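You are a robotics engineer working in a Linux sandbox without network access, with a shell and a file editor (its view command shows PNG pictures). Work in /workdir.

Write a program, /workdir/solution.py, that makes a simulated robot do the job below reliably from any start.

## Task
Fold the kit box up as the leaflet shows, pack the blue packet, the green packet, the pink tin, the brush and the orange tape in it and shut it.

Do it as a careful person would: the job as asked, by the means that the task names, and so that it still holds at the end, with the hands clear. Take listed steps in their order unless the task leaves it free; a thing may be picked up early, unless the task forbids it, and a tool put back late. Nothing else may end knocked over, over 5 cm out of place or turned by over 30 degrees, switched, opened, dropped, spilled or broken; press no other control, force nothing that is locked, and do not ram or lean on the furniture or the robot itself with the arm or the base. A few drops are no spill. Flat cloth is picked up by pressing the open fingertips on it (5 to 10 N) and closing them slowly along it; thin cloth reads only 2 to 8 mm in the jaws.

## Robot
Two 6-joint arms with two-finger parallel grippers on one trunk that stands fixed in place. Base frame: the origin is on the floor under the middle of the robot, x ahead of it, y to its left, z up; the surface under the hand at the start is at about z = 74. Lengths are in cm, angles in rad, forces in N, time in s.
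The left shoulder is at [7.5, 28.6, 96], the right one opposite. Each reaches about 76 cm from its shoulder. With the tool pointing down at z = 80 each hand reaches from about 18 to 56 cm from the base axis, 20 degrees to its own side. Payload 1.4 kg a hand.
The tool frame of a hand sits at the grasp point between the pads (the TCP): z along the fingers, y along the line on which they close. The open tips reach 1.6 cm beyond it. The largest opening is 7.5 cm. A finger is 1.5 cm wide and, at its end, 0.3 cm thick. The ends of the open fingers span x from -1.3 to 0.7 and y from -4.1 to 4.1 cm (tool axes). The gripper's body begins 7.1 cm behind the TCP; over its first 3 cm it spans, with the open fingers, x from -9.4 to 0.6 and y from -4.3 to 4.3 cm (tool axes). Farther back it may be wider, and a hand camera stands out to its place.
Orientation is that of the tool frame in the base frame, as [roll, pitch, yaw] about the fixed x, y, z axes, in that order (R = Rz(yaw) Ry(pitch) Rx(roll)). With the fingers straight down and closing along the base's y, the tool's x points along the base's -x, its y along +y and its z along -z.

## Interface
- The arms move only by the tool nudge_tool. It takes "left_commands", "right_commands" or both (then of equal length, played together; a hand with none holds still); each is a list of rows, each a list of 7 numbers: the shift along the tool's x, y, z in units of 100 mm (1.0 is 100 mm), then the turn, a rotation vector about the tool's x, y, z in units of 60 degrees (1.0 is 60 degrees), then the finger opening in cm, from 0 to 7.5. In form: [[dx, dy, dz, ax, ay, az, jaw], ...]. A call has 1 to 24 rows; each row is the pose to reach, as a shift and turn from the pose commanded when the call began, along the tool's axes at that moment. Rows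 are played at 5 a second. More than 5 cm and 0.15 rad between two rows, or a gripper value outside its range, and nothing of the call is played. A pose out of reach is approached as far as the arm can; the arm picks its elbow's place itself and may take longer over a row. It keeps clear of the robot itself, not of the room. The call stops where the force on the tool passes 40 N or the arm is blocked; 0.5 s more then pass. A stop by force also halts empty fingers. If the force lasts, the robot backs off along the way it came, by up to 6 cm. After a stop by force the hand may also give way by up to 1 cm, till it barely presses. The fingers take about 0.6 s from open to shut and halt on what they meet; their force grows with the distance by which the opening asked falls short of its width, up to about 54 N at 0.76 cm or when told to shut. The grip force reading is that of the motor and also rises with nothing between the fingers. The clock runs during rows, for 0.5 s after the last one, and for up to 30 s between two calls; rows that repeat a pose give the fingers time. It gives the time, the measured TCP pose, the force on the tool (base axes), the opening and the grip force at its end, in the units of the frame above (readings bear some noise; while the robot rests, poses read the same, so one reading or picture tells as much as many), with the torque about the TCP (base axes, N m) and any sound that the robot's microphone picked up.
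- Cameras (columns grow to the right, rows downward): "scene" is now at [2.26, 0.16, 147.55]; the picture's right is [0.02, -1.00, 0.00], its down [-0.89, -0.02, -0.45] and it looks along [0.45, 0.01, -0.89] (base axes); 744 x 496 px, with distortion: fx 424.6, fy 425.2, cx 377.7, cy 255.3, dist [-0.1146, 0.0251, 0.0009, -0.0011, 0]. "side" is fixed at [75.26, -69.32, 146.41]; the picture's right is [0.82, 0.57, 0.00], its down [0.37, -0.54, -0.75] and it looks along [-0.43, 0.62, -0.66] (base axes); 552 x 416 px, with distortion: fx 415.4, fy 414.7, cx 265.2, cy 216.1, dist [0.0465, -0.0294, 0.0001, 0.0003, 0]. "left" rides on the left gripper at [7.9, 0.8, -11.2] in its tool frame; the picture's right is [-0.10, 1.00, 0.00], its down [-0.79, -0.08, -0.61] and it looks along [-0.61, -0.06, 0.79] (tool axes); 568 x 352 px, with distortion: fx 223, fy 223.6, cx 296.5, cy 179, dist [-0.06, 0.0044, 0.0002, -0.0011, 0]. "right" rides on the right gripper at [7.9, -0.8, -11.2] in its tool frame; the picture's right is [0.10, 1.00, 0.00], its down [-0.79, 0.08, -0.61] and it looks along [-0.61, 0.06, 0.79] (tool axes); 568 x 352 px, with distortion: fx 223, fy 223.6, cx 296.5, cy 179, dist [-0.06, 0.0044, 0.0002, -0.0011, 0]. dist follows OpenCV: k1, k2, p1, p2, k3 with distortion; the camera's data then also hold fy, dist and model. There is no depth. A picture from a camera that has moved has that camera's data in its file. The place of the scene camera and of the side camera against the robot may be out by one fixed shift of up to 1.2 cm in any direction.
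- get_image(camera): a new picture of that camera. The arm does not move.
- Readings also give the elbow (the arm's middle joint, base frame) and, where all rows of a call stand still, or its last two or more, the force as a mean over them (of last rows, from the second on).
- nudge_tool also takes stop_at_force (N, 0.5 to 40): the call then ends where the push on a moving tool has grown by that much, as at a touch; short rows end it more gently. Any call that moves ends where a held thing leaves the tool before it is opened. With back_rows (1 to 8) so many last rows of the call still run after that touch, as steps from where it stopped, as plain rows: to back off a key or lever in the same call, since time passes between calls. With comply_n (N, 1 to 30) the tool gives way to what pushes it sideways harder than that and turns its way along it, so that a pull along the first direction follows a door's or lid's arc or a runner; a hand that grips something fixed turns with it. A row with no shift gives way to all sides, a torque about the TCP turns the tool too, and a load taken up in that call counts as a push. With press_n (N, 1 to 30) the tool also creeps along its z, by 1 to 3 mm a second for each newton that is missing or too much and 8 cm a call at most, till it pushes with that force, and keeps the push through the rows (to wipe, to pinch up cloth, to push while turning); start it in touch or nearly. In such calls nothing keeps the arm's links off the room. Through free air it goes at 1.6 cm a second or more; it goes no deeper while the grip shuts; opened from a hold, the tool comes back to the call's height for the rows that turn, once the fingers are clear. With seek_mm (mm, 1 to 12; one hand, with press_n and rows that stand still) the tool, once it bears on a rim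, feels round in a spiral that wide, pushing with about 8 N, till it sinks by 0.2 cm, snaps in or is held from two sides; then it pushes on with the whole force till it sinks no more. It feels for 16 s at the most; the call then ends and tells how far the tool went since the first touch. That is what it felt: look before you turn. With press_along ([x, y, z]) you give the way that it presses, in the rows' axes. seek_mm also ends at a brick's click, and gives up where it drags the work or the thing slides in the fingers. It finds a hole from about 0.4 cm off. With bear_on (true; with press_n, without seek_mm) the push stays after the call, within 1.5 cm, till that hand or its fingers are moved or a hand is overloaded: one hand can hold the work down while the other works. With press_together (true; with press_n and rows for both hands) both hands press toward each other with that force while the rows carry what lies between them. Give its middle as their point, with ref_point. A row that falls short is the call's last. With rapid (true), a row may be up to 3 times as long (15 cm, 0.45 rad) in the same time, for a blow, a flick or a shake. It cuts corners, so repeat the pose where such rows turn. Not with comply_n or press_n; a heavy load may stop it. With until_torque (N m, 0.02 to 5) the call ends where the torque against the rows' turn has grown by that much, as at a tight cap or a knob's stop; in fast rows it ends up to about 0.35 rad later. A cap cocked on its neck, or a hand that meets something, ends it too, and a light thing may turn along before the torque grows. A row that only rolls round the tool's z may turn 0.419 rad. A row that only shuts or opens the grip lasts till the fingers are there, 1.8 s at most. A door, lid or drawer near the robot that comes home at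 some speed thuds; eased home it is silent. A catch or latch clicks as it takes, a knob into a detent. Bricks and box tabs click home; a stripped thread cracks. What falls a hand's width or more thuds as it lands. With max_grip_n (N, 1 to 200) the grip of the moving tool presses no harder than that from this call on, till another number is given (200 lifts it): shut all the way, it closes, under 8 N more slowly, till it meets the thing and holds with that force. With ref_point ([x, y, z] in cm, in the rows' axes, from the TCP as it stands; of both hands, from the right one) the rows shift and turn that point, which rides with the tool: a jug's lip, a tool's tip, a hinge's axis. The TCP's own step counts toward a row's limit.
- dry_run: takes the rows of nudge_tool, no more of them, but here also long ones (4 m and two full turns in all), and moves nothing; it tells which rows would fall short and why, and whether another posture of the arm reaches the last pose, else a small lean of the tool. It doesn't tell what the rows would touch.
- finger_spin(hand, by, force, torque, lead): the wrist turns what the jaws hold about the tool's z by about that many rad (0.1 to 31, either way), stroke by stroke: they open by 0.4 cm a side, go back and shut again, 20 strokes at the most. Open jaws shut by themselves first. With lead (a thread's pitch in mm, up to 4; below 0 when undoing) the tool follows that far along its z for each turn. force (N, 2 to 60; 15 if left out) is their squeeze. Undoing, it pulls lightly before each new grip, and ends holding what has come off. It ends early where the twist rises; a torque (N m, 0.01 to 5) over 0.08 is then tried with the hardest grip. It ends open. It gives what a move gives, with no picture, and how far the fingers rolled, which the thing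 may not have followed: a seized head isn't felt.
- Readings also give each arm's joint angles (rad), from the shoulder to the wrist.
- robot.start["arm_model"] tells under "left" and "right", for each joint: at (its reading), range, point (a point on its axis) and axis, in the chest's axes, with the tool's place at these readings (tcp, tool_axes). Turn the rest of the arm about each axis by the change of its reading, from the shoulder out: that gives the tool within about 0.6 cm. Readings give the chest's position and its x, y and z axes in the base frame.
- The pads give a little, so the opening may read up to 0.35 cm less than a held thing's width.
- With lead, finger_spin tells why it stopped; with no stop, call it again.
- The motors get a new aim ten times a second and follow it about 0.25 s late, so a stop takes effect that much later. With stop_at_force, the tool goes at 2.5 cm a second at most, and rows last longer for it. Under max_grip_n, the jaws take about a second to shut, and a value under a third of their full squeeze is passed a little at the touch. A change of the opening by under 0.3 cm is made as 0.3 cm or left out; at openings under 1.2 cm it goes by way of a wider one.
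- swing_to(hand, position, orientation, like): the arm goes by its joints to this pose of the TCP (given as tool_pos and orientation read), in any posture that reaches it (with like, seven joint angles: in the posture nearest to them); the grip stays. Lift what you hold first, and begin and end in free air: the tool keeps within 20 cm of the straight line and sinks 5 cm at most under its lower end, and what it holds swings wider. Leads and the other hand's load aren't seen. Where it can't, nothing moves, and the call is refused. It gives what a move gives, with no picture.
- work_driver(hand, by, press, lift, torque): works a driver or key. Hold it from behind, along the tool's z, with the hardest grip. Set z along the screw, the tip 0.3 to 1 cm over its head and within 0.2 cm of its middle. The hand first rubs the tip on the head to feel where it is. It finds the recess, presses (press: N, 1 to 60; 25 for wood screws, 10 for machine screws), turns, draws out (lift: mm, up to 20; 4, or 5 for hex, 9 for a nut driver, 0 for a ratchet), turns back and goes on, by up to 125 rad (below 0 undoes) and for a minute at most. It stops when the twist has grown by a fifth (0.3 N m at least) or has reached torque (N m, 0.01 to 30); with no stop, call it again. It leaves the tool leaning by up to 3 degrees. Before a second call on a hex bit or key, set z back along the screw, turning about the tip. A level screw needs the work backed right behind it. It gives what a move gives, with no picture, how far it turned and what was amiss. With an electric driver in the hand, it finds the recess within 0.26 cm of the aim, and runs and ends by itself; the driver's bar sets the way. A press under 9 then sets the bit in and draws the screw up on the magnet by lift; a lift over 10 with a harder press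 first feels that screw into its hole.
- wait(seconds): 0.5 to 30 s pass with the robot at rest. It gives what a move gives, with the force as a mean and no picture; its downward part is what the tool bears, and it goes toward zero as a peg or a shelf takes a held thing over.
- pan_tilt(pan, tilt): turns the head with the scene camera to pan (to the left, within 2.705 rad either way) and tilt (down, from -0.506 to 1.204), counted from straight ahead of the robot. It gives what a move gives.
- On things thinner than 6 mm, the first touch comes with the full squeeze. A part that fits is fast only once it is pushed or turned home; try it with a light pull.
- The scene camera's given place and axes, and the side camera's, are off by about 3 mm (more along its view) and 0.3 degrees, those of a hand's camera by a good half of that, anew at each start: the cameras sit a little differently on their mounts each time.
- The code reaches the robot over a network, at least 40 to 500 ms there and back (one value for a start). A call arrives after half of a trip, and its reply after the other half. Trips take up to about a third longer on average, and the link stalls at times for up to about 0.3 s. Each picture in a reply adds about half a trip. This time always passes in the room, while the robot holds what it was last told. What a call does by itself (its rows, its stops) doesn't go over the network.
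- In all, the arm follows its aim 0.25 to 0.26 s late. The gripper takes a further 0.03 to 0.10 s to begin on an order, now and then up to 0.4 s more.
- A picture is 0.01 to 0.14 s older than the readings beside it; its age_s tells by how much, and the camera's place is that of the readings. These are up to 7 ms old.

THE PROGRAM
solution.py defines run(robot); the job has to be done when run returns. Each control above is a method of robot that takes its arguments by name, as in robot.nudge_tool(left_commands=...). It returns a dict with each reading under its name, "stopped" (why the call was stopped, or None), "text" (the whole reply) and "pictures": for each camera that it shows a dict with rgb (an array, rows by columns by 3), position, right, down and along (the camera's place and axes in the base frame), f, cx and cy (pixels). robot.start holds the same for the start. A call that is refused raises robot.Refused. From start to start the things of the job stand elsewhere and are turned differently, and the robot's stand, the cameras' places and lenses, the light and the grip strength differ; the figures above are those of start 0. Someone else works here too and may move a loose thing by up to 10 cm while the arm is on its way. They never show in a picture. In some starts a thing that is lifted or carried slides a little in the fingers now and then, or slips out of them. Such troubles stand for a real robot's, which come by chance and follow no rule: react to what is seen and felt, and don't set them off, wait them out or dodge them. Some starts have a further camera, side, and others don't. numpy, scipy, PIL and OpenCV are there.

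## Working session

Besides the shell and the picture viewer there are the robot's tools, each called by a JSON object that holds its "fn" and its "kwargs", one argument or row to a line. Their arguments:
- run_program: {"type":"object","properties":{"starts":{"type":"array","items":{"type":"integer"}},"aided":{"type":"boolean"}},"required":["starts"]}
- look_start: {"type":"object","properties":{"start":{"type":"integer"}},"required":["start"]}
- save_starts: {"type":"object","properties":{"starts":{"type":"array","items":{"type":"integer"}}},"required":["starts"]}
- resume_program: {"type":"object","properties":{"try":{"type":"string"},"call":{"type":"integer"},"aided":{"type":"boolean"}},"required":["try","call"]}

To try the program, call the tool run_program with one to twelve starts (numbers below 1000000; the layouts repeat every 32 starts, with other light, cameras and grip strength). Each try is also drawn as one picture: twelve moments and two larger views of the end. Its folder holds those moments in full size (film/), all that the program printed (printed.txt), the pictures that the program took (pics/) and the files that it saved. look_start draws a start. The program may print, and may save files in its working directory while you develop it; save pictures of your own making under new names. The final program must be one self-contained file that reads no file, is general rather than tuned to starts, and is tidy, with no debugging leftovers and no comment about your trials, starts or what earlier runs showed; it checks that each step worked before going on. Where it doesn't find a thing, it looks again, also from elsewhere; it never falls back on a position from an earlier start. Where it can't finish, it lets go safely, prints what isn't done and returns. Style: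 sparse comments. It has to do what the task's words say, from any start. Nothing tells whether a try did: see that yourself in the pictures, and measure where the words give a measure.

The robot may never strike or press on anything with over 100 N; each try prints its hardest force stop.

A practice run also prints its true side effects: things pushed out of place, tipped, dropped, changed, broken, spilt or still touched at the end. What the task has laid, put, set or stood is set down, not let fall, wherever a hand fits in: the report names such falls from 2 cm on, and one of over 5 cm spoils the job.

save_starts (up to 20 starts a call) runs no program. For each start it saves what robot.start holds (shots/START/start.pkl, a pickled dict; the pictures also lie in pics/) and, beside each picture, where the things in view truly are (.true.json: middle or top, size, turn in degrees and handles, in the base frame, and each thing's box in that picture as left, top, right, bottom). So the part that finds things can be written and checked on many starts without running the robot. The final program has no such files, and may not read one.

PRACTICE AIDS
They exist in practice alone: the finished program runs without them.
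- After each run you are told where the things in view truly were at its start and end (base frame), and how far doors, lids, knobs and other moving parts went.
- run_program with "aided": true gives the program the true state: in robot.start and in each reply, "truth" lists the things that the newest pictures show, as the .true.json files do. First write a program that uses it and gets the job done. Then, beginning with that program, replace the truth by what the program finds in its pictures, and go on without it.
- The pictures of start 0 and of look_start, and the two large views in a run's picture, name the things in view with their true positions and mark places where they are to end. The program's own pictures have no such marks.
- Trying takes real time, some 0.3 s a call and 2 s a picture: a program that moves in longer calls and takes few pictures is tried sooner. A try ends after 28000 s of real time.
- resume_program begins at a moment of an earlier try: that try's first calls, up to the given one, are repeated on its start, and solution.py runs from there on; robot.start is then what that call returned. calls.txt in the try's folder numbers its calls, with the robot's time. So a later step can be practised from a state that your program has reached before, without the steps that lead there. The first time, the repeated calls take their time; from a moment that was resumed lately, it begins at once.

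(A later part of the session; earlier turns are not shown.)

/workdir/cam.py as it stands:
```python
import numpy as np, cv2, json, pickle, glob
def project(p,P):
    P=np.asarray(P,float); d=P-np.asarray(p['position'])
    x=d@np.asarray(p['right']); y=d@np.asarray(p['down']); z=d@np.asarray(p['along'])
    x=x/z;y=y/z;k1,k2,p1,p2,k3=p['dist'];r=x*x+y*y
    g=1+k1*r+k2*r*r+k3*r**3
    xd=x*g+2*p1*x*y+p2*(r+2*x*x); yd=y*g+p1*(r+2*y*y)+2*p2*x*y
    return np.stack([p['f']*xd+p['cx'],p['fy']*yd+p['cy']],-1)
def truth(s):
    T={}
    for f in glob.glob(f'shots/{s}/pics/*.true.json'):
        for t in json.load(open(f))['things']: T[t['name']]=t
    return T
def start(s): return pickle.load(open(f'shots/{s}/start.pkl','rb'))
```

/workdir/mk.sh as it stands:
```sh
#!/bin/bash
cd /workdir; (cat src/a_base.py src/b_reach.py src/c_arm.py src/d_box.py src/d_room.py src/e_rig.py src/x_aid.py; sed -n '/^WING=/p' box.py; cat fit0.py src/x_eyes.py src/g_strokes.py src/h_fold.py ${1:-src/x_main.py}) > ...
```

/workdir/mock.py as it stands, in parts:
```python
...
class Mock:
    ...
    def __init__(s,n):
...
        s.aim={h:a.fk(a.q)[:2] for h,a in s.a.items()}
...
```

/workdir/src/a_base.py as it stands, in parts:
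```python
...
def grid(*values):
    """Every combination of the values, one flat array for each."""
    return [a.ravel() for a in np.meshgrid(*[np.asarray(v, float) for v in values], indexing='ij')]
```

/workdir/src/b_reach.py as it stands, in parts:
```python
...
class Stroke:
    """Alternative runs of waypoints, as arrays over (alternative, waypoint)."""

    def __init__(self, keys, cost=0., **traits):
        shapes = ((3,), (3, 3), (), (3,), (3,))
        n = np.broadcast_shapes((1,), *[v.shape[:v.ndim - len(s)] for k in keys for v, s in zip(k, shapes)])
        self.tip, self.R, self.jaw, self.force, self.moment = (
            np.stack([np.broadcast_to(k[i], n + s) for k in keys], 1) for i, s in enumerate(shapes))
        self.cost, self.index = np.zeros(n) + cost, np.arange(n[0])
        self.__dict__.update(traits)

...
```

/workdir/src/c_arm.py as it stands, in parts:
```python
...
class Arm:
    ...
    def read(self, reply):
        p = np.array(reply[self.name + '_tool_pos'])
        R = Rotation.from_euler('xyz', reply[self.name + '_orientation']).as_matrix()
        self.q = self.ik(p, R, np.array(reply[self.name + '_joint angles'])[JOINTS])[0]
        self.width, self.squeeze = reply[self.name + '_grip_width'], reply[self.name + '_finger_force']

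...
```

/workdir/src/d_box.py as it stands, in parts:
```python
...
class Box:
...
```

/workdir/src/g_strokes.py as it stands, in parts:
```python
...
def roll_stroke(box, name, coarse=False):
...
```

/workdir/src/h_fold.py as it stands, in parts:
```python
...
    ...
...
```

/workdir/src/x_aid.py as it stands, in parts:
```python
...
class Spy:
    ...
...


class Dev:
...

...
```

```bash
cd /workdir; cat src/g_strokes.py src/h_fold.py
```

```text
# ---------------------------------------------------------------- strokes, in the box frame

CREASE = 35.                                             # N cm that a long crease resists with
SPAN = {'side': 7., 'wing': 3.5, 'flap': 5., 'inne': 2.4}


def free_edge(box, name):
    """The middle of a panel's free edge, and the panel's slope against the table in degrees."""
    panel, (R, t) = PANELS[name], panel_frames(box.angle)[name]
    out = R @ panel.out
    return R @ (panel.crease + panel.length * panel.out) + t, np.arctan2(out[2], out @ panel.out) / DEG


def rolled(panel, roll, rock, flip):
    """The tool with its pads along a crease: rolled about it from upright, and rocked in the pads' plane."""
    return spin(panel.axis, roll * DEG) @ spin(panel.out, rock * DEG) @ frame(-EZ, along(flip, panel.axis))


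def stations(name, coarse):
    span = SPAN[name[:4]]
    return np.linspace(-span, span, 3 if coarse else 5), (1, -1), np.arange(-36, 37, 18 if coarse else 6)


def pinch_stroke(box, name, coarse=False, held=None):
    """One fingertip presses down beside the crease, the other takes the panel's edge up as the hand rolls."""
    panel, (edge, slope) = PANELS[name], free_edge(box, name)
    t, flip, rock = grid(*stations(name, coarse))
    jaw = min(7.5, (edge - panel.crease) @ panel.out + 2.4)
    held = held or jaw - 1
    foot = vec(*edge[:2], CARD) + along(t, panel.axis) + (.45 - jaw) * panel.out

    def at(roll, opening, press, moment, lift=0.):
        R = rolled(panel, roll, rock, flip)
        corner = turned(R, along(.65 * np.clip(-8 * R[:, 2, 0], -1, 1), EX) + along(flip * (opening / 2 + .2), EY))
        return key(foot - corner + lift * EZ, R, opening, -press * EZ, moment * panel.axis - cross(corner, press * EZ))

    press = 21 if slope < 6 else 17
    keys = [at(-3.5, jaw, 0, 0, 6), at(-3.5, jaw, 0, 0, 1), at(-3.5, jaw, 0, 0), at(-3.5, jaw, press, -.3 * press * jaw),
            at(0, held, press, 5), at(12, held, press, CREASE), at(22, held, 17, CREASE + 5), at(32, held - .2, 13, CREASE + 5)]
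    return Stroke(keys, cost=abs(t) / 100 + abs(rock) / 40)


def capture_keys(box, name, t, flip, rock, lean):
    """Waypoints that bring a raised panel between the pads; and how deep it then lies."""
    panel, (edge, slope) = PANELS[name], free_edge(box, name)
    R, tilt = rolled(panel, -lean, rock, flip), spin(panel.axis, -lean * DEG)
    corner = .65 * abs(np.sin(rock * DEG))
    depth = np.minimum(3., (edge[2] - .3 * np.sin(lean * DEG)) / np.cos(lean * DEG) - corner)
    skew_angle = np.clip(90 - lean - slope, -20, 65)
    jaw = np.minimum(7.5, (depth + corner) * np.tan(abs(skew_angle) * DEG) + 2.4)
    outer = edge + along(t, panel.axis) - along(depth, tilt @ EZ)
    touch = along(-3. * (depth < 2.9), EZ)

    def at(opening, gap, force=0 * EZ, lift=0.):
        return key(outer + gap * panel.out - along(opening / 2, tilt @ panel.out) + along(lift, EZ), R, opening, force)

    return [at(jaw, 1.1, lift=depth + 2.5), at(jaw, 1.1, touch), at(jaw, -.2, touch), at(jaw - 1.8, -.2, touch)], depth, skew_angle


def capture_cost(depth, skew_angle, rock):
    return np.exp((skew_angle - 46) / 6) + np.exp((1.1 - depth) * 2.5) + abs(rock) / 60


def roll_stroke(box, name, coarse=False):
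    """Take a panel by its faces and roll it far over, so that it springs back to about upright."""
    panel, slope = PANELS[name], free_edge(box, name)[1]
    leans = np.minimum([22] if coarse else (0, 8, 16, 24, 32, 40), max(0., 88 - slope))
    t, flip, rock, lean, top = grid(*stations(name, coarse), leans, (58,) if coarse else (40, 48, 55, 61))
    keys, depth, skew_angle = capture_keys(box, name, t, flip, rock, lean)

    def at(roll, lift, load=1., jaw=0., back=0.):
        out = spin(panel.axis, roll * DEG) @ EZ
        offset = along(panel.length - depth + back, out) + lift * EZ
        force = -3 * load * EZ
        return key(panel.crease + along(t, panel.axis) + offset, rolled(panel, roll, rock, flip), jaw, force,
                   load * CREASE * panel.axis - cross(offset, force))

    keys += [at(-lean, .6, .8), at(top / 3 - lean / 2, .6), at(top * .7, .4), at(top, 0), at(top / 2, .2, .5),
             at(0 * top, .2, 0), at(0 * top, .2, 0, 3.), at(0 * top, 0, 0, 3., depth + 1.5)]
    risk = capture_cost(depth, skew_angle, rock)
    return Stroke(keys, risk + (61 - top) / 4, risk=risk, top=top + 90)


def ear_stroke(box, name, coarse=False):
    """Take an ear of an upright side from above and turn it in."""
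    panel, start = PANELS[name], box.angle[name]
    outward = np.sign(panel.crease[0]) * EX
    reach, flip, rock, end = grid((3.9, 4.6), (1, -1), (-14, -7, 0, 7, 14), (162,) if coarse else (100, 130, 150, 162))

    def at(angle, side=88., jaw=0., lift=0.):
        R, t = panel_frames({**box.angle, panel.parent: side})[panel.parent]
        Q = R @ spin(panel.axis, (angle + 0 * reach) * DEG)
        tip = R @ panel.crease + t + turned(Q, along(reach, panel.out)) + lift * EZ
        return key(tip, Q @ spin(EZ, rock * DEG) @ frame(-outward, along(flip, panel.out)), jaw)

    side = (box.angle[panel.parent] + 88) / 2
    keys = [at(start, side, 4., 5.), at(start, side, 4.)] + [at(start + (end - start) * k / 4) for k in range(5)]
    rest = np.maximum(SPRING * end, start)
    keys += [at((end + rest) / 2), at(rest, side), at(rest, side, 2.5), at(rest, side, 2.5, 5.)]
    return Stroke(keys, abs(rock) / 30 + (162 - end) / 8 + 4.6 - reach, top=end)


def hold_stroke(box, press, near):
    """Press the shut fingers on a panel that lies flat."""
    frames = panel_frames(box.angle)
    spots = [(name, u, v) for name, vs in (('front', [-12]), ('base', [-5, 0, 5.5]), ('back', [11.7]), ('lid', [17, 22]))
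             for v in vs for u in (-5, 0, 5) if frames[name][0][2, 2] > .995]
    spots, R = np.array([(u, v, CARD) for name, u, v in spots]), leanings(30, 15, 12)
    i, j = (a.astype(int) for a in grid(range(len(spots)), range(len(R))))
    tip, R = spots[i], R[j]
    keys = [key(tip + 7 * EZ, R), key(tip + EZ, R), key(tip, R, 0, -press * EZ)]
    return Stroke(keys, cost=norm(tip - near) / 10 + 4 * (1 + R[:, 2, 2]))


def wall_point(front, slope, reach):
    """A point on the inner wall's outer face, given the front wall's and the inner wall's slopes."""
    def direction(angle):
        return vec(0, -np.cos(angle * DEG), np.sin(angle * DEG))
    return (PANELS['front'].crease + 5.05 * direction(front) + .7 * direction((front + slope) / 2) + reach * direction(slope)
            + CARD / 2 * direction(slope - 90))


def raise_stroke(box, coarse=False):
    """Take the inner wall by its faces and stand the front wall up with it."""
    panel = PANELS['inner']
    t, flip, rock, lean = grid(*stations('inner', coarse), (35,) if coarse else (10, 20, 30, 38, 45))
    keys, depth, skew_angle = capture_keys(box, 'inner', t, flip, rock, lean)

    def at(front, slope, force, jaw=0., back=0.):
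        slope = slope + 0 * t
        tip = np.array([wall_point(f, s, panel.length - d + b) for f, s, d, b in np.broadcast(front, slope, depth, back)])
        return key(tip + along(t, panel.axis), rolled(panel, slope - 90, rock, flip), jaw, force, .5 * CREASE * panel.axis * (jaw == 0))

    first = np.maximum(box.angle['front'], (90 - lean) / 2.2)
    keys += [at(first, 90 - lean, -1.5 * EZ), at(62, 92, vec(0, 1.5, -1.5)), at(92, 125, vec(0, 3.5, -2)),
             at(55, 78, 0 * EZ), at(55, 78, 0 * EZ, 3.), at(55, 78, 0 * EZ, 3., depth + 1.5)]
    risk = capture_cost(depth, skew_angle, rock)
    return Stroke(keys, risk, risk=risk)


def tuck_stroke(box, coarse=False):
    """One fingertip rolls the inner wall over the ears while the other backs the front wall; then both squeeze."""
    panel, front, slope = PANELS['inner'], box.angle['front'], free_edge(box, 'inner')[1]
    t, flip, rock = grid((-1.5, 0, 1.5), (1, -1), np.arange(-24, 25, 12 if coarse else 6))
    reach = 3.3

    def at(front, slope, lean, push, jaw=None, gap=0., lift=0., back=0.):
        tip = wall_point(front, slope, reach)
        normal = vec(0, np.sin(slope * DEG), np.cos(slope * DEG))
        closing = vec(0, np.cos(lean * DEG), np.sin(lean * DEG))
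        if jaw is None:
            jaw = (tip[1] + 9.3) / closing[1] - .1
        middle = tip - gap * normal - (jaw / 2 + .15 * (slope < 200)) * closing + lift * EZ
        force = push * normal + back * EY - 2 * EZ * (push > 0)
        return key(middle + along(t, panel.axis), rolled(panel, -lean, rock, flip), jaw, force, cross(tip - middle, push * normal))

    keys = [at(front, slope, 28, 0, 4.4, 2, 5), at(front, slope, 28, 0, 4.4, 2)]
    keys += [at(f, s, lean, push, 4.4) for f, s, lean, push in ((front, slope, 28, 0), (90, 125, 28, 5), (92, 150, 28, 8))]
    keys += [at(92, s, lean, 9.5, back=back) for s, lean, back in ((175, 26, 1), (195, 22, 4), (215, 16, 7), (235, 9, 9), (252, 3, 10))]
    end = key(vec(0, -8.8, 1.9) + along(t, panel.axis), rolled(panel, 0 * t, rock, flip), 0., vec(0, 2, -2), .5 * CREASE * panel.axis)
    keys += [end, key(end[0], end[1], 2.6), key(end[0] + 6 * EZ, end[1], 2.6)]
    return Stroke(keys, cost=abs(t) / 5 + abs(rock) / 20)


def handle_keys(box, name, coarse=False):
    """Alternatives for taking an upright wall from above."""
    panel = PANELS[name]
    t, flip, rock = grid(np.linspace(-5, 5, 3), (1, -1), np.arange(-30, 31, 15))
    slope = 90. if name == 'front' else (box.angle[name] + 88) / 2
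    out = spin(panel.axis, slope * DEG) @ panel.out
    return panel.crease + along(t, panel.axis) + 2.8 * out - (name == 'front') * .35 * panel.out, rolled(panel, slope - 90, rock, flip), rock


# ---------------------------------------------------------------- folding

class Folder(Eyes):
    """Folds the blank up into an open box."""

    def plan(self, stroke, skip=(), others=None, hands=HANDS):
        return self.choose(stroke.moved(*placement(self.box.pose)), self.obstacles(skip), others, hands)

    def approach(self, make, skip=(), plan=None):
        """Go to a stroke's first waypoint and look from there; gives its waypoints as the box then lies."""
        for attempt in range(3):
            plan = plan or self.plan(make(), skip)
            if plan.margin < -.6:
                raise Trouble('no posture for the stroke')
            self.begin(plan)
            before = self.box.rims(), self.box.pose.copy()
            self.look(plan.hand)
            if norm(self.box.world(self.box.rims()) - self.box.world(*before)).max() < 1.5:
                return plan, self.again(plan, make())
            plan = None
        raise Trouble('the box keeps moving')

    def again(self, plan, stroke):
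        return stroke.moved(*placement(self.box.pose)).keys(plan.index)

    def ease(self, strokes, poses):
        """For each pose of the box: the margin that the best alternative of the hardest stroke has."""
        R, t = spin(EZ, poses[:, 2])[:, None, None], np.c_[poses[:, :2], np.full(len(poses), TABLE)][:, None, None]
        worst = np.full(len(poses), 9.)
        for s in strokes:
            tip, tool, force, best = turned(R, s.tip) + t, R @ s.R, turned(R, s.force), np.full(len(poses), -9.)
            jaw = np.broadcast_to(s.jaw, tip.shape[:-1])
            for side in (1, -1):
                q, spare, forearm = posture(side, tip, tool)
                margin = np.minimum(spare, posture(side, *strained(tip, tool, force)[:2])[1]).min(2) - 1
                margin = np.minimum(margin, np.minimum(2 * floor_gap(tip, tool, jaw).min(2) + 1, (1.3 - abs(np.diff(q, axis=2)).max((2, 3))) * 6))
                k = margin > -3
                balls = covering(tip[k], tool[k], jaw[k], forearm[k])
                margin[k] = np.minimum(margin[k], np.minimum(plate_gap(balls) - .8, self.room.gap(balls)).min(1, initial=9))
                best = np.maximum(best, margin.max(1))
            worst = np.minimum(worst, best)
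        return worst

    def handles(self):
        return [n for n in ('side+', 'side-', 'front') if self.box.angle[n] > 55 and (n != 'front' or self.tucked)]

    def suit(self, *strokes):
        """Slide the box to where the strokes can be played, unless they can where it is."""
        for attempt in range(3):
            here = self.ease(strokes, self.box.pose[None])[0]
            if here > 1 - .4 * attempt:
                return
            steps = np.array(grid(np.arange(-12, 13, 2), np.arange(-9, 10, 3), np.arange(-24, 25, 8) * DEG if self.handles() else [0])).T
            poses, rims = self.box.pose + steps, self.box.rims()
            room = np.array([self.room.fit(self.box.world(rims, pose), pose) for pose in poses])
            way = norm(steps * vec(1, 1, 20))
            keep = np.argsort(way + 1e3 * (room < min(0., room[way.argmin()])))[:(room >= min(0., room[way.argmin()])).sum()][:260]
            ease = self.ease(strokes, poses[keep])
            i = (np.exp(1.5 - ease) + way[keep] / 12 + .5 * np.exp(-room[keep])).argmin()
            if ease[i] < here + .3:
                return
            self.slide(poses[keep[i]])

    def slide(self, goal):
        start, (R1, t1) = self.box.pose.copy(), placement(goal)

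        def stroke():
            R0, t0 = placement(self.box.pose)
            if self.handles():
                tip, R, rock = (np.concatenate(a) for a in zip(*[handle_keys(self.box, n) for n in self.handles()]))
                jaw, shut, cost, press, drag = 4., 0., abs(rock) / 30, 0 * EZ, 0 * EZ
            else:
                tools = leanings(20, 20, 8)
                u, v, j = grid((-4, 0, 4), (2, 7), range(len(tools)))
                tip, R = np.c_[u, v, 0 * u + CARD], tools[j.astype(int)]
                jaw = shut = 6.
                cost, press = 30 * abs(R[:, 2, 1]) + abs(u) / 4 + abs(v - 7) / 5, -6 * EZ
                drag = 3.3 * R0.T @ unit(t1 - t0 + 1e-6)
            end, Q = (tip @ R1.T + t1 - t0) @ R0, R0.T @ R1 @ R
            return Stroke([key(tip + 6 * EZ, R, jaw), key(tip, R, jaw), key(tip, R, shut, press + drag), key(end, Q, shut, press + drag),
                           key(end, Q, shut, press), key(end, Q, jaw), key(end + 6 * EZ, Q, jaw)], cost)

        plan, keys = self.approach(stroke, skip=PANELS)
        self.move(plan.arm, keys[:2])
        if self.handles() and self.grip(plan.arm, 0) < .08:
            raise Trouble('missed the wall')
        self.move(plan.arm, keys[2:], step=1.5)
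        self.box.pose = np.array(goal)
        self.look(plan.hand, wide=True)
        self.log('slide', plan, start, goal)

    def pinch(self, name, squeeze):
        plan, keys = self.approach(lambda: pinch_stroke(self.box, name), family(name))
        arm = plan.arm
        self.move(arm, keys[:2])
        self.move(arm, keys[2:4], step=1.)
        held = self.grip(arm, 0, squeeze, hold=3)
        if held > keys[3][2] - 2.2:
            rolling = [key(tip, R, 0, force, moment) for tip, R, jaw, force, moment in
                       self.again(plan, pinch_stroke(self.box, name, held=held + .1))[4:]]
            self.move(arm, rolling, step=1.5)
        end = arm.width
        tip, R = arm.planned()
        self.move(arm, [key(tip, R, 0, -4 * EZ)], hold=0)
        self.grip(arm, 7.5)
        self.move(arm, [key(tip + 2.5 * EZ, R, 7.5), key(keys[0][0] + EZ, keys[0][1], 7.5)])
        self.expect(name, 10 + .8 * self.box.angle[name])
        self.look(plan.hand, name)
        self.log('pinch', plan, name, held, end)

    def capture(self, arm, keys):
        self.move(arm, keys[:2])
        self.move(arm, keys[2:4], step=1.)
        self.grip(arm, 0)
        self.move(arm, keys[4:5], step=1.)
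        if arm.width < .08:
            raise Trouble('the panel is not between the fingers')

    def roll(self, name, plan):
        plan, keys = self.approach(lambda: roll_stroke(self.box, name), family(name), plan)
        self.capture(plan.arm, keys)
        self.move(plan.arm, keys[5:8], step=1.5)
        held = plan.arm.width
        self.move(plan.arm, keys[8:])
        self.expect(name, max(self.box.angle[name], SPRING * plan.stroke.top[0]))
        self.look(plan.hand, name)
        self.log('roll', plan, name, plan.stroke.top, held)

    def persist(self, what, done, step, tries):
        """Repeat a step until it shows as done."""
        for attempt in range(tries):
            if done():
                return
            try:
                step(attempt)
            except (Trouble, self.robot.Refused) as trouble:
                print(f'{what}: {trouble}')
                for arm in self.arms.values():
                    self.withdraw(arm)
                self.look(wide=True)
        if not done():
            raise Trouble(what + ' is not done')

    def fold(self, name, enough=74):
        def step(attempt):
            if self.box.angle[name] < 40:
                raised = Box(self.box.pose)
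                raised.angle[name] = 22.
                self.suit(pinch_stroke(self.box, name, True), roll_stroke(raised, name, True))
            else:
                self.suit(roll_stroke(self.box, name, True))
            plan = self.plan(roll_stroke(self.box, name), family(name)) if self.box.angle[name] > 6 else None
            if plan and plan.margin > -.3 and (plan.stroke.risk[0] < 3 or self.box.angle[name] > 30):
                self.roll(name, plan)
            else:
                self.pinch(name, (17, 15, 19)[attempt % 3])
        self.persist('folding the ' + name, lambda: self.box.angle[name] > enough, step, 12)

    def held(self, make, skip, press, near):
        """Press the blank down with one hand, bring the other to the start of a stroke; gives that hand's plan and waypoints."""
        pairs = []
        for hand in HANDS:
            work = self.plan(make(), skip, hands=[hand])
            if work.margin > -.6:
                pairs.append((work, self.plan(hold_stroke(self.box, press, near), others=work.balls(), hands=[OTHER[hand]])))
            self.log('  pair', work, work.margins, pairs and pairs[-1][1].margins)
        pairs = [p for p in pairs if p[1].margin > -.6]
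        if not pairs:
            raise Trouble('no postures for both hands')
        work, hold = min(pairs, key=lambda p: p[0].score + p[1].score)
        holding = self.arms[hold.hand].force[2] < -press + 1 and arm_gap(work.balls(), hold.arm.balls()).min() > 3
        if not holding:
            self.release()
            hold, keys = self.approach(lambda: hold_stroke(self.box, press, near), plan=hold)
            self.move(hold.arm, keys)
        self.travel(work.arm, work.keys[0])
        self.look(work.hand)
        return work, self.again(work, make())

    def release(self):
        for arm in self.arms.values():
            if arm.force[2] < -1:
                tip, R = arm.planned()
                self.move(arm, [key(tip, R, arm.jaw), key(tip + 7 * EZ, R, arm.jaw)])

    def fold_ear(self, name):
        def step(attempt):
            if self.ease([ear_stroke(self.box, name, True)], self.box.pose[None])[0] < 0:
                self.release()
                self.suit(ear_stroke(self.box, name, True))
            plan, keys = self.held(lambda: ear_stroke(self.box, name), family(PANELS[name].parent), 9, -1.2 * PANELS[name].crease[1] * EY)
            self.move(plan.arm, keys[:2])
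            if self.grip(plan.arm, 0) < .08:
                raise Trouble('missed the ear')
            self.move(plan.arm, keys[2:7])
            held = plan.arm.width
            self.move(plan.arm, keys[7:])
            self.expect(name, max(self.box.angle[name], SPRING * plan.stroke.top[0]))
            self.look(plan.hand, name)
            self.log('ear', plan, name, plan.stroke.top, held)
        self.persist('folding the ' + name, lambda: self.box.angle[name] > 75, step, 6)

    def fold_front(self):
        chain = ['front', 'top', 'inner']
        ears = chain + ['front ear+', 'front ear-']

        def step(attempt):
            slope = free_edge(self.box, 'inner')[1]
            if self.box.angle['front'] > 30:
                plan, keys = self.held(lambda: tuck_stroke(self.box), ears, 16, 8 * EY)
                self.move(plan.arm, keys[:2])
                self.heard = ''
                for i in range(2, 10):
                    self.move(plan.arm, keys[i:i + 1], step=1.)
                    self.log('tuck', plan, i, self.box.local(plan.arm.pose()[0]), self.box.local(keys[i][0]), plan.arm.width, plan.arm.felt())
                    self.look(plan.hand)
                self.move(plan.arm, keys[10:11], step=1., hold=3)
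                self.log('tuck', plan, plan.arm.width, [l for l in self.heard.split('\n') if 'click' in l or 'sound' in l])
                self.move(plan.arm, keys[11:])
                self.look(plan.hand, *chain)
                self.tucked = self.box.angle['top'] + self.box.angle['inner'] > 160
                return
            plan = self.plan(raise_stroke(self.box), chain) if slope > 4 else None
            if plan and plan.margin > -.3 and plan.stroke.risk[0] < 3:
                plan, keys = self.held(lambda: raise_stroke(self.box), chain, 16, 8 * EY)
                self.capture(plan.arm, keys)
                self.move(plan.arm, keys[5:7], step=1.5)
                self.log('raise', plan, plan.arm.width)
                self.move(plan.arm, keys[7:])
                self.look(plan.hand, *chain)
                self.log('raise', plan)
            else:
                self.release()
                self.pinch('inner', (17, 15, 19)[attempt % 3])
        self.persist('rolling the front wall over', lambda: self.tucked, step, 8)
        self.release()
```

```bash
cd /workdir; cat src/x_aid.py src/x_eyes.py src/x_main.py; cat mock.py
```

```text
import pickle, os, glob, time
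np.set_printoptions(precision=1, suppress=True, linewidth=200)
TRUE = {'front': 'front wall', 'top': 'wall top', 'inner': 'inner wall', 'back': 'back wall', 'lid': 'lid', 'flap': 'lid flap'}
for _t, _w in (('+', 'right'), ('-', 'left')):
    TRUE.update({'side' + _t: _w + ' side', 'front ear' + _t: _w + ' front ear', 'back ear' + _t: _w + ' back ear', 'wing' + _t: _w + ' lid wing'})
SHORT = {n: ''.join(w[0] for w in n.split())+(n[-1] if n[-1] in '+-' else n[1:3]) for n in TRUE}


class Spy:
    def __init__(s, robot):
        s.r, s.start, s.Refused, s.n, s.T, s.clock, s.fresh = robot, robot.start, robot.Refused, 0, {}, robot.start['clock'], {}
        s.take(robot.start)

    def take(s, r):
        s.clock = r.get('clock', s.clock)
        for t in r.get('truth', []): s.T[t['name']] = t; s.fresh[t['name']] = s.n

    def __getattr__(s, name):
        def call(**k):
            r = getattr(s.r, name)(**k); s.n += 1; s.take(r); return r
        return call

    def angles(s):
        return {n: s.T['kit box ' + w]['now'] for n, w in TRUE.items() if 'kit box ' + w in s.T}

    def pose(s):
        b = s.T['kit box']; return vec(*b['centre'][:2], b['yaw'] * DEG)


class Dev:
    def log(self, what, plan, *more):
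        A = ' '.join('%s=%.0f' % (SHORT[n], a) for n, a in self.robot.angles().items() if abs(a) > 1.5)
        p = self.robot.pose() / vec(1, 1, DEG)
        print('%d %.0fs' % (self.robot.n, self.robot.clock), what, plan and '%s m%.1f' % (plan.hand[0], plan.margin), *[round(m, 2) if isinstance(m, float) else m for m in more], '|', p, A)

    def checkpoint(self, label):
        state = {k: v for k, v in self.__dict__.items() if k not in ('robot', 'arms', 'box', 'room')}
        D = dict(state=state, arms={h: a.__dict__ for h, a in self.arms.items()}, box=self.box.__dict__, room=self.room.__dict__, T=self.robot.T, n=self.robot.n, label=label,
                 start={k: v for k, v in self.robot.start.items() if k != 'pictures'})
        self.note(self.robot.wait(seconds=.5)); D['n'] = self.robot.n; D['clock'] = self.robot.clock; D['tip'] = self.arms['left'].q.copy()
        if not os.environ.get('MOCK'): pickle.dump(D, open('/workdir/ck/%s_%s.pkl' % (os.path.basename(os.getcwd()), label), 'wb'))
        print('checkpoint', label, 'call', self.robot.n)


def resumed(Job, robot):
    spy = Spy(robot)
    if robot.start['clock'] < 1: return Job(spy), None
    for f in sorted(glob.glob('/workdir/ck/*.pkl'))[::-1]:
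        D = pickle.load(open(f, 'rb'))
        if abs(D['clock'] - robot.start['clock']) < .06 and abs(np.array(robot.start['left_joint angles'])[JOINTS] - D['tip']).max() < .01:
            spy.start = D['start']; job = Job(spy); job.__dict__.update(D['state']); job.box = Box(vec(0, 0, 0)); job.box.__dict__.update(D['box']); job.room.__dict__.update(D['room'])
            for h in HANDS: job.arms[h].__dict__.update(D['arms'][h])
            spy.T = {**D['T'], **spy.T}; spy.n = D['n']; print('resumed', f)
            return job, D['label']
    raise RuntimeError('no checkpoint %s' % robot.start['clock'])


class Eyes(Rig, Dev):
    tucked = False

    def expect(self, name, angle):
        self.box.angle[name] = angle

    def look(self, hand=None, *names, wide=False):
        D = dict(pics={}, arms={h: dict(a.__dict__) for h, a in self.arms.items()}, prior=(self.box.pose.copy(), dict(self.box.angle)), names=names, wide=wide)
        for c in ['scene'] + [hand] * bool(hand):
            D['pics'][c] = {k: v for k, v in self.robot.get_image(camera=c)['pictures'][c].items() if k != 'rgb'}; D['pics'][c]['n'] = self.robot.n
        self.box.pose = self.robot.pose(); self.box.angle.update(self.robot.angles())
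        D.update(T=dict(self.robot.T), pose=self.box.pose.copy(), angle=dict(self.box.angle), fresh=dict(self.robot.fresh))
        if not os.environ.get('MOCK'): pickle.dump(D, open('look%04d.pkl' % self.robot.n, 'wb'))

    def calibrate(self):
        self.box = Box(self.robot.pose()); Rb, c = placement(self.box.pose)
        for h, a in self.arms.items():
            self.park(self.arms[OTHER[h]]); rows, Y = [], []
            for (x, y, z), tilt, roll in (((40, 16, 90), .2, 0), ((38, 13, 86), .3, 1.1), ((50, 14, 88), .6, -.9), ((36, 18, 84), 0, -.5), ((34, -3, 86), .3, .6), ((42, 3, 85), .5, -.4)):
                p = vec(x, y * a.side + 2, z); rad = unit([x - 6, p[1] - 30 * a.side, 0])
                self.travel(a, key(p, rotv(cross(rad, EZ) * tilt) @ rotv(EZ * roll * a.side) @ frame(-EZ, -rad), 3))
                p = self.robot.get_image(camera=h)['pictures'][h]
                if not os.environ.get('MOCK'): pickle.dump(dict(pics={h: {**{k: v for k, v in p.items() if k != 'rgb'}, 'n': self.robot.n}}, arms={h: dict(a.__dict__) for h, a in self.arms.items()}, pose=self.box.pose.copy(), angle=dict(self.box.angle)), open('cal%04d.pkl' % self.robot.n, 'wb'))
                Rc, tc = campose(p); pr, Rr, P, A = a.fk(a.q); pt, Rt = a.fk(a.true_q())[:2]; Q = Rt @ Rr.T
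                Rc, tc = Q @ Rc, pt + Q @ (tc - pr)
                R, t, n, m, sd, rms = fit_blank(p, Rb.T @ Rc, Rb.T @ (tc - c)); R = Rb @ R; t = Rb @ t + c
                if sd[:3].max() > .3: continue
                J = np.r_[cross(A, tc - P).T, 20 * A.T]; C = np.zeros((6, 6)); C[:3, :3] = Rt; C[3:, 3:] = Rt * 20
                rows.append(np.c_[J, C]); Y.append(np.r_[t - tc, 20 * logr(R @ Rc.T)])
            while True:
                A = np.vstack(rows); y = np.concatenate(Y); w = .08 / np.r_[np.ones(6) * 2 * DEG, [.13] * 3, [.17 * DEG] * 3]
                x = np.linalg.solve(A.T @ A + np.diag(w ** 2), A.T @ y); e = norm((y - A @ x).reshape(-1, 6))
                if e.max() < .3 or len(Y) < 4: break
                rows.pop(e.argmax()); Y.pop(e.argmax())
            if not os.environ.get('MOCK'): a.offset = x[:6]; a.way = a.way + x[:6]
            print('cal', h, len(rows), x[:6] / DEG, (y - A @ x).std().round(2))
            self.park(a)


def run(robot):
    job, at = resumed(Folder, robot)
    def sides():
        flat = Box(job.box.pose)
        def ease(n):
            raised = Box(job.box.pose); raised.angle[n] = 22.
            return job.ease([pinch_stroke(flat, n, True), roll_stroke(raised, n, True)], job.box.pose[None])[0]
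        for n in sorted(('side+', 'side-'), key=ease, reverse=True): job.fold(n)
    def ears():
        job.suit(*[ear_stroke(job.box, n, True) for n in EARS])
        for n in EARS: job.fold_ear(n)
        job.release()
    EARS = ['back ear+', 'back ear-', 'front ear+', 'front ear-']
    steps = [('cal', job.calibrate), ('sides', sides), ('ears', ears), ('front', job.fold_front)]
    first = [n for n, f in steps].index(at) + 1 if at else 0
    for n, f in steps[first:]:
        t = time.process_time(); f(); job.checkpoint(n); print('cpu %.0f' % (time.process_time() - t))
"""Kinematic stand-in: strokes always do what the program expects."""
import sys,os,runpy,numpy as np,time
os.environ['MOCK']='1'
from scipy.spatial.transform import Rotation
from cam import start,truth
import importlib.util
spec=importlib.util.spec_from_file_location('sol','solution.py'); S=importlib.util.module_from_spec(spec); spec.loader.exec_module(S)
class Mock:
    class Refused(Exception): pass
    def __init__(s,n):
        s.start=start(n); s.start['truth']=list(truth(n).values()); s.a={h:S.Arm(h,s.start) for h in S.HANDS}; s.n=0; s.t=0
        s.aim={h:a.fk(a.q)[:2] for h,a in s.a.items()}
    def reply(s):
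        r={k:v for k,v in s.start.items() if k not in('pictures','arm_model','truth')}; r['text']='clock: 0'; r['pictures']={}; s.n+=1; r['clock']=s.t
        for h,a in s.a.items():
            p,R=a.fk(a.q)[:2]; r[h+'_tool_pos']=list(p); r[h+'_orientation']=list(Rotation.from_matrix(R).as_euler('xyz')); r[h+'_joint angles']=list(np.insert(a.q,2,0)); r[h+'_grip_width']=max(a.jaw,.22)
        return r
    def nudge_tool(s,left_commands=None,right_commands=None,**kw):
        for h,rows in (('left',left_commands),('right',right_commands)):
            if rows is None: continue
            assert 1<=len(rows)<=24; p0,R0=s.aim[h]; a=s.a[h]; lp,lR=p0,R0; s.t+=len(rows)*.2+.7; worst=9,9
            for r in np.array(rows):
                p,R=p0+R0@r[:3]*10,R0@S.rotv(r[3:6]*np.pi/3); assert 0<=r[6]<=7.5
                if np.linalg.norm(p-lp)>5 or np.linalg.norm(S.logr(lR.T@R))>.15: raise RuntimeError('row too long')
                a.q,e=a.ik(p,R,a.q); a.jaw=r[6]; lp,lR=p,R; s.aim[h]=p,R
                if e>.3: print('ik short',s.n,e)
                B={k:S.covering(p+R@S.TIP,R,s.a[k].jaw,S.posture(s.a[k].side,p+R@S.TIP,R)[2]) for k,(p,R) in s.aim.items()}
                worst=min(worst[0],S.arm_gap(B['left'],B['right'])),min(worst[1],S.plate_gap(B[h]))
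            if worst[0]<2 or worst[1]<0: print('gap short',s.n,np.round(worst,1))
        return s.reply()
    def swing_to(s,hand,position,orientation,like=None):
        s.aim[hand]=np.array(position),Rotation.from_euler("xyz",orientation).as_matrix(); s.a[hand].q=s.a[hand].ik(*s.aim[hand],s.a[hand].q)[0]; return s.reply()
    def wait(s,seconds): return s.reply()
    def pan_tilt(s,pan,tilt): return s.reply()
    def get_image(s,camera): s.n+=1; return dict(pictures={camera:s.start['pictures'][camera]},text='taken',stopped=None)
def look(self,hand=None,*names,wide=False):
    b=self.box; T=self.robot.T
    if len(names)==3:
        if b.angle['front']<30: b.angle.update(front=47,top=8,inner=8)
        else: b.angle.update(front=90,top=90,inner=90)
    T['kit box']=dict(centre=list(b.pose[:2]),yaw=b.pose[2]/S.DEG)
    for n,w in S.TRUE.items(): T['kit box '+w]=dict(now=b.angle[n])
def calibrate(self): self.box=S.Box(self.robot.pose())
if __name__=='__main__':
    if len(sys.argv)<3: S.Eyes.calibrate=calibrate
    S.Eyes.look=look
    m=Mock(int(sys.argv[1])); S.run(m); print('calls',m.n,'time',round(m.t))
```

View /workdir/start0/pics/000_scene.png

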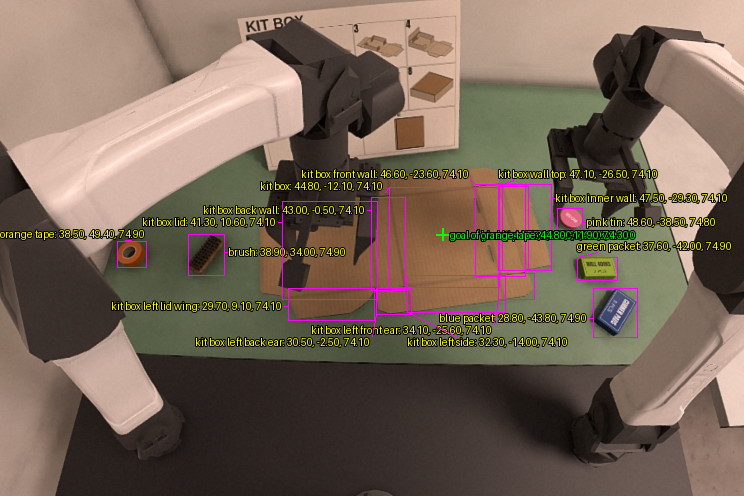

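```bash
cd /workdir; cat > /tmp/p1.py <<'EOF'
import re
def sub(path, old, new, count=1):
    s = open(path).read()
    assert old in s, (path, old)
    open(path, 'w').write(s.replace(old, new, count))
H, G, B, M = 'src/h_fold.py', 'src/g_strokes.py', 'src/b_reach.py', 'src/x_main.py'
sub(H, "            self.log('  pair', work, work.margins, pairs and pairs[-1][1].margins)\n", "")
sub(B, "def __init__(self, keys, cost=0., **traits):", "def __init__(self, keys, cost=0., end=0., **traits):")
sub(B, "self.cost, self.index = np.zeros(n) + cost, np.arange(n[0])", "self.cost, self.end, self.index = np.zeros(n) + cost, np.zeros(n) + end, np.arange(n[0])")
sub(G, "return Stroke(keys, abs(rock) / 30 + (162 - end) / 8 + 4.6 - reach, top=end)", "return Stroke(keys, abs(rock) / 30 + (162 - end) / 8 + 4.6 - reach, top=end)")
sub(G, """def stations(name, coarse):
    span = SPAN[name[:4]]
    return np.linspace(-span, span, 3 if coarse else 5), (1, -1), np.arange(-36, 37, 18 if coarse else 6)""",
"""def stations(name, coarse):
    span = SPAN[name[:4]]
    return np.linspace(-span, span, 3 if coarse else 5), (1, -1), np.arange(-36, 37, 12 if coarse else 6)""")
sub(G, """    leans = np.minimum([22] if coarse else (0, 8, 16, 24, 32, 40), max(0., 88 - slope))
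    t, flip, rock, lean, top = grid(*stations(name, coarse), leans, (58,) if coarse else (40, 48, 55, 61))""",
"""    leans = np.minimum(coarse[:1] if coarse else (0, 8, 16, 24, 32, 40), max(0., 88 - slope))
    t, flip, rock, lean, top = grid(*stations(name, coarse), leans, coarse[1:] if coarse else (30, 40, 48, 55, 61))""")
sub(G, "def ear_stroke(", '''def folding_strokes(box, name):
    """Coarse versions of what it takes to stand a panel up."""
    def at(angle):
        later = Box(box.pose)
        later.angle = {**box.angle, name: max(angle, box.angle[name])}
        return later
    first = [pinch_stroke(box, name, True), roll_stroke(at(24), name, (20, 30))] if box.angle[name] < 45 else []
    return first + [roll_stroke(at(60), name, (8, 58))]


def ear_stroke(''')
sub(H, """            if self.box.angle[name] < 40:
                raised = Box(self.box.pose)
                raised.angle[name] = 22.
                self.suit(pinch_stroke(self.box, name, True), roll_stroke(raised, name, True))
            else:
                self.suit(roll_stroke(self.box, name, True))
""", """            self.suit(*folding_strokes(self.box, name))
""")
sub(M, """        flat = Box(job.box.pose)
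        def ease(n):
            raised = Box(job.box.pose); raised.angle[n] = 22.
            return job.ease([pinch_stroke(flat, n, True), roll_stroke(raised, n, True)], job.box.pose[None])[0]
""", """        def ease(n): return job.ease(folding_strokes(job.box, n), job.box.pose[None])[0]
""")
EOF
python3 /tmp/p1.py; ./mk.sh; for s in 27 12 11; do echo == $s; timeout 280 python3 mock.py $s 2>&1 | tail -30; done
```

```text
== 27
44 111s slide r m3.0 [40.3 -8.6  0.1] [36.3 -8.6  0.2] | [36.3 -8.6 13. ] s-=79
52 131s pinch r m1.9 side+ 0.22 0.22 | [36.3 -8.6 13. ] s+=10 s-=79
59 142s pinch r m1.9 side+ 0.22 0.22 | [36.3 -8.6 13. ] s+=18 s-=79
67 166s roll l m0.4 side+ [151.] 0.22 | [36.3 -8.6 13. ] s+=79 s-=79
checkpoint sides call 68
cpu 3
73 182s slide r m3.0 [36.3 -8.6  0.2] [36.3 -5.6  0.1] | [36.3 -5.6  5. ] s+=79 s-=79
82 212s ear l m1.1 back ear+ [162.] 0.22 | [36.3 -5.6  5. ] s+=79 be+=84 s-=79
folding the back ear-: no postures for both hands
folding the back ear-: no postures for both hands
folding the back ear-: no postures for both hands
folding the back ear-: no postures for both hands
folding the back ear-: no postures for both hands
folding the back ear-: no postures for both hands
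Traceback (most recent call last):
  File "/workdir/mock.py", line 47, in <module>
    m=Mock(int(sys.argv[1])); S.run(m); print('calls',m.n,'time',round(m.t))
                              ~~~~~^^^
  File "/workdir/solution.py", line 1209, in run
    t = time.process_time(); f(); job.checkpoint(n); print('cpu %.0f' % (time.process_time() - t))
                             ~^^
  File "/workdir/solution.py", line 1203, in ears
    for n in EARS: job.fold_ear(n)
                   ~~~~~~~~~~~~^^^
  File "/workdir/solution.py", line 1158, in fold_ear
    self.persist('folding the ' + name, lambda: self.box.angle[name] > 75, step, 6)
    ~~~~~~~~~~~~^^^^^^^^^^^^^^^^^^^^^^^^^^^^^^^^^^^^^^^^^^^^^^^^^^^^^^^^^^^^^^^^^^^
  File "/workdir/solution.py", line 1105, in persist
    raise Trouble(what + ' is not done')
sol.Trouble: folding the back ear- is not done
== 12
41 98s slide r m5.0 [ 38.5 -13.    0. ] [ 38.5 -13.   -0.1] | [ 38.5 -13.   -7. ] s-=75
49 118s pinch r m1.9 side+ 0.22 0.22 | [ 38.5 -13.   -7. ] s+=10 s-=75
57 139s pinch r m1.9 side+ 0.22 0.22 | [ 38.5 -13.   -7. ] s+=18 s-=75
65 163s roll r m0.0 side+ [145.] 0.22 | [ 38.5 -13.   -7. ] s+=75 s-=75
checkpoint sides call 66
cpu 3
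70 173s slide r m3.7 [ 38.5 -13.   -0.1] [ 36.5 -22.    0. ] | [ 36.5 -22.    1. ] s+=75 s-=75
80 205s ear r m1.2 back ear+ [162.] 0.22 | [ 36.5 -22.    1. ] s+=75 be+=84 s-=75
folding the back ear-: no postures for both hands
folding the back ear-: no postures for both hands
folding the back ear-: no postures for both hands
folding the back ear-: no postures for both hands
folding the back ear-: no postures for both hands
folding the back ear-: no postures for both hands
Traceback (most recent call last):
  File "/workdir/mock.py", line 47, in <module>
    m=Mock(int(sys.argv[1])); S.run(m); print('calls',m.n,'time',round(m.t))
                              ~~~~~^^^
  File "/workdir/solution.py", line 1209, in run
    t = time.process_time(); f(); job.checkpoint(n); print('cpu %.0f' % (time.process_time() - t))
                             ~^^
  File "/workdir/solution.py", line 1203, in ears
    for n in EARS: job.fold_ear(n)
                   ~~~~~~~~~~~~^^^
  File "/workdir/solution.py", line 1158, in fold_ear
    self.persist('folding the ' + name, lambda: self.box.angle[name] > 75, step, 6)
    ~~~~~~~~~~~~^^^^^^^^^^^^^^^^^^^^^^^^^^^^^^^^^^^^^^^^^^^^^^^^^^^^^^^^^^^^^^^^^^^
  File "/workdir/solution.py", line 1105, in persist
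    raise Trouble(what + ' is not done')
sol.Trouble: folding the back ear- is not done
== 11
31 70s slide r m6.4 [45.5 -1.9  0.2] [41.5 -1.9  0.4] | [41.5 -1.9 21. ] s-=75
39 91s pinch l m2.1 side+ 0.22 0.22 | [41.5 -1.9 21. ] s+=10 s-=75
46 102s pinch l m2.1 side+ 0.22 0.22 | [41.5 -1.9 21. ] s+=18 s-=75
53 118s roll l m1.5 side+ [151.] 0.22 | [41.5 -1.9 21. ] s+=79 s-=75
checkpoint sides call 54
cpu 3
58 127s slide l m3.8 [41.5 -1.9  0.4] [37.5 -4.9  0.1] | [37.5 -4.9  5. ] s+=79 s-=75
68 160s ear l m1.5 back ear+ [162.] 0.22 | [37.5 -4.9  5. ] s+=79 be+=84 s-=75
folding the back ear-: no postures for both hands
folding the back ear-: no postures for both hands
folding the back ear-: no postures for both hands
folding the back ear-: no postures for both hands
folding the back ear-: no postures for both hands
folding the back ear-: no postures for both hands
Traceback (most recent call last):
  File "/workdir/mock.py", line 47, in <module>
    m=Mock(int(sys.argv[1])); S.run(m); print('calls',m.n,'time',round(m.t))
                              ~~~~~^^^
  File "/workdir/solution.py", line 1209, in run
    t = time.process_time(); f(); job.checkpoint(n); print('cpu %.0f' % (time.process_time() - t))
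                             ~^^
  File "/workdir/solution.py", line 1203, in ears
    for n in EARS: job.fold_ear(n)
                   ~~~~~~~~~~~~^^^
  File "/workdir/solution.py", line 1158, in fold_ear
    self.persist('folding the ' + name, lambda: self.box.angle[name] > 75, step, 6)
    ~~~~~~~~~~~~^^^^^^^^^^^^^^^^^^^^^^^^^^^^^^^^^^^^^^^^^^^^^^^^^^^^^^^^^^^^^^^^^^^
  File "/workdir/solution.py", line 1105, in persist
    raise Trouble(what + ' is not done')
sol.Trouble: folding the back ear- is not done
```

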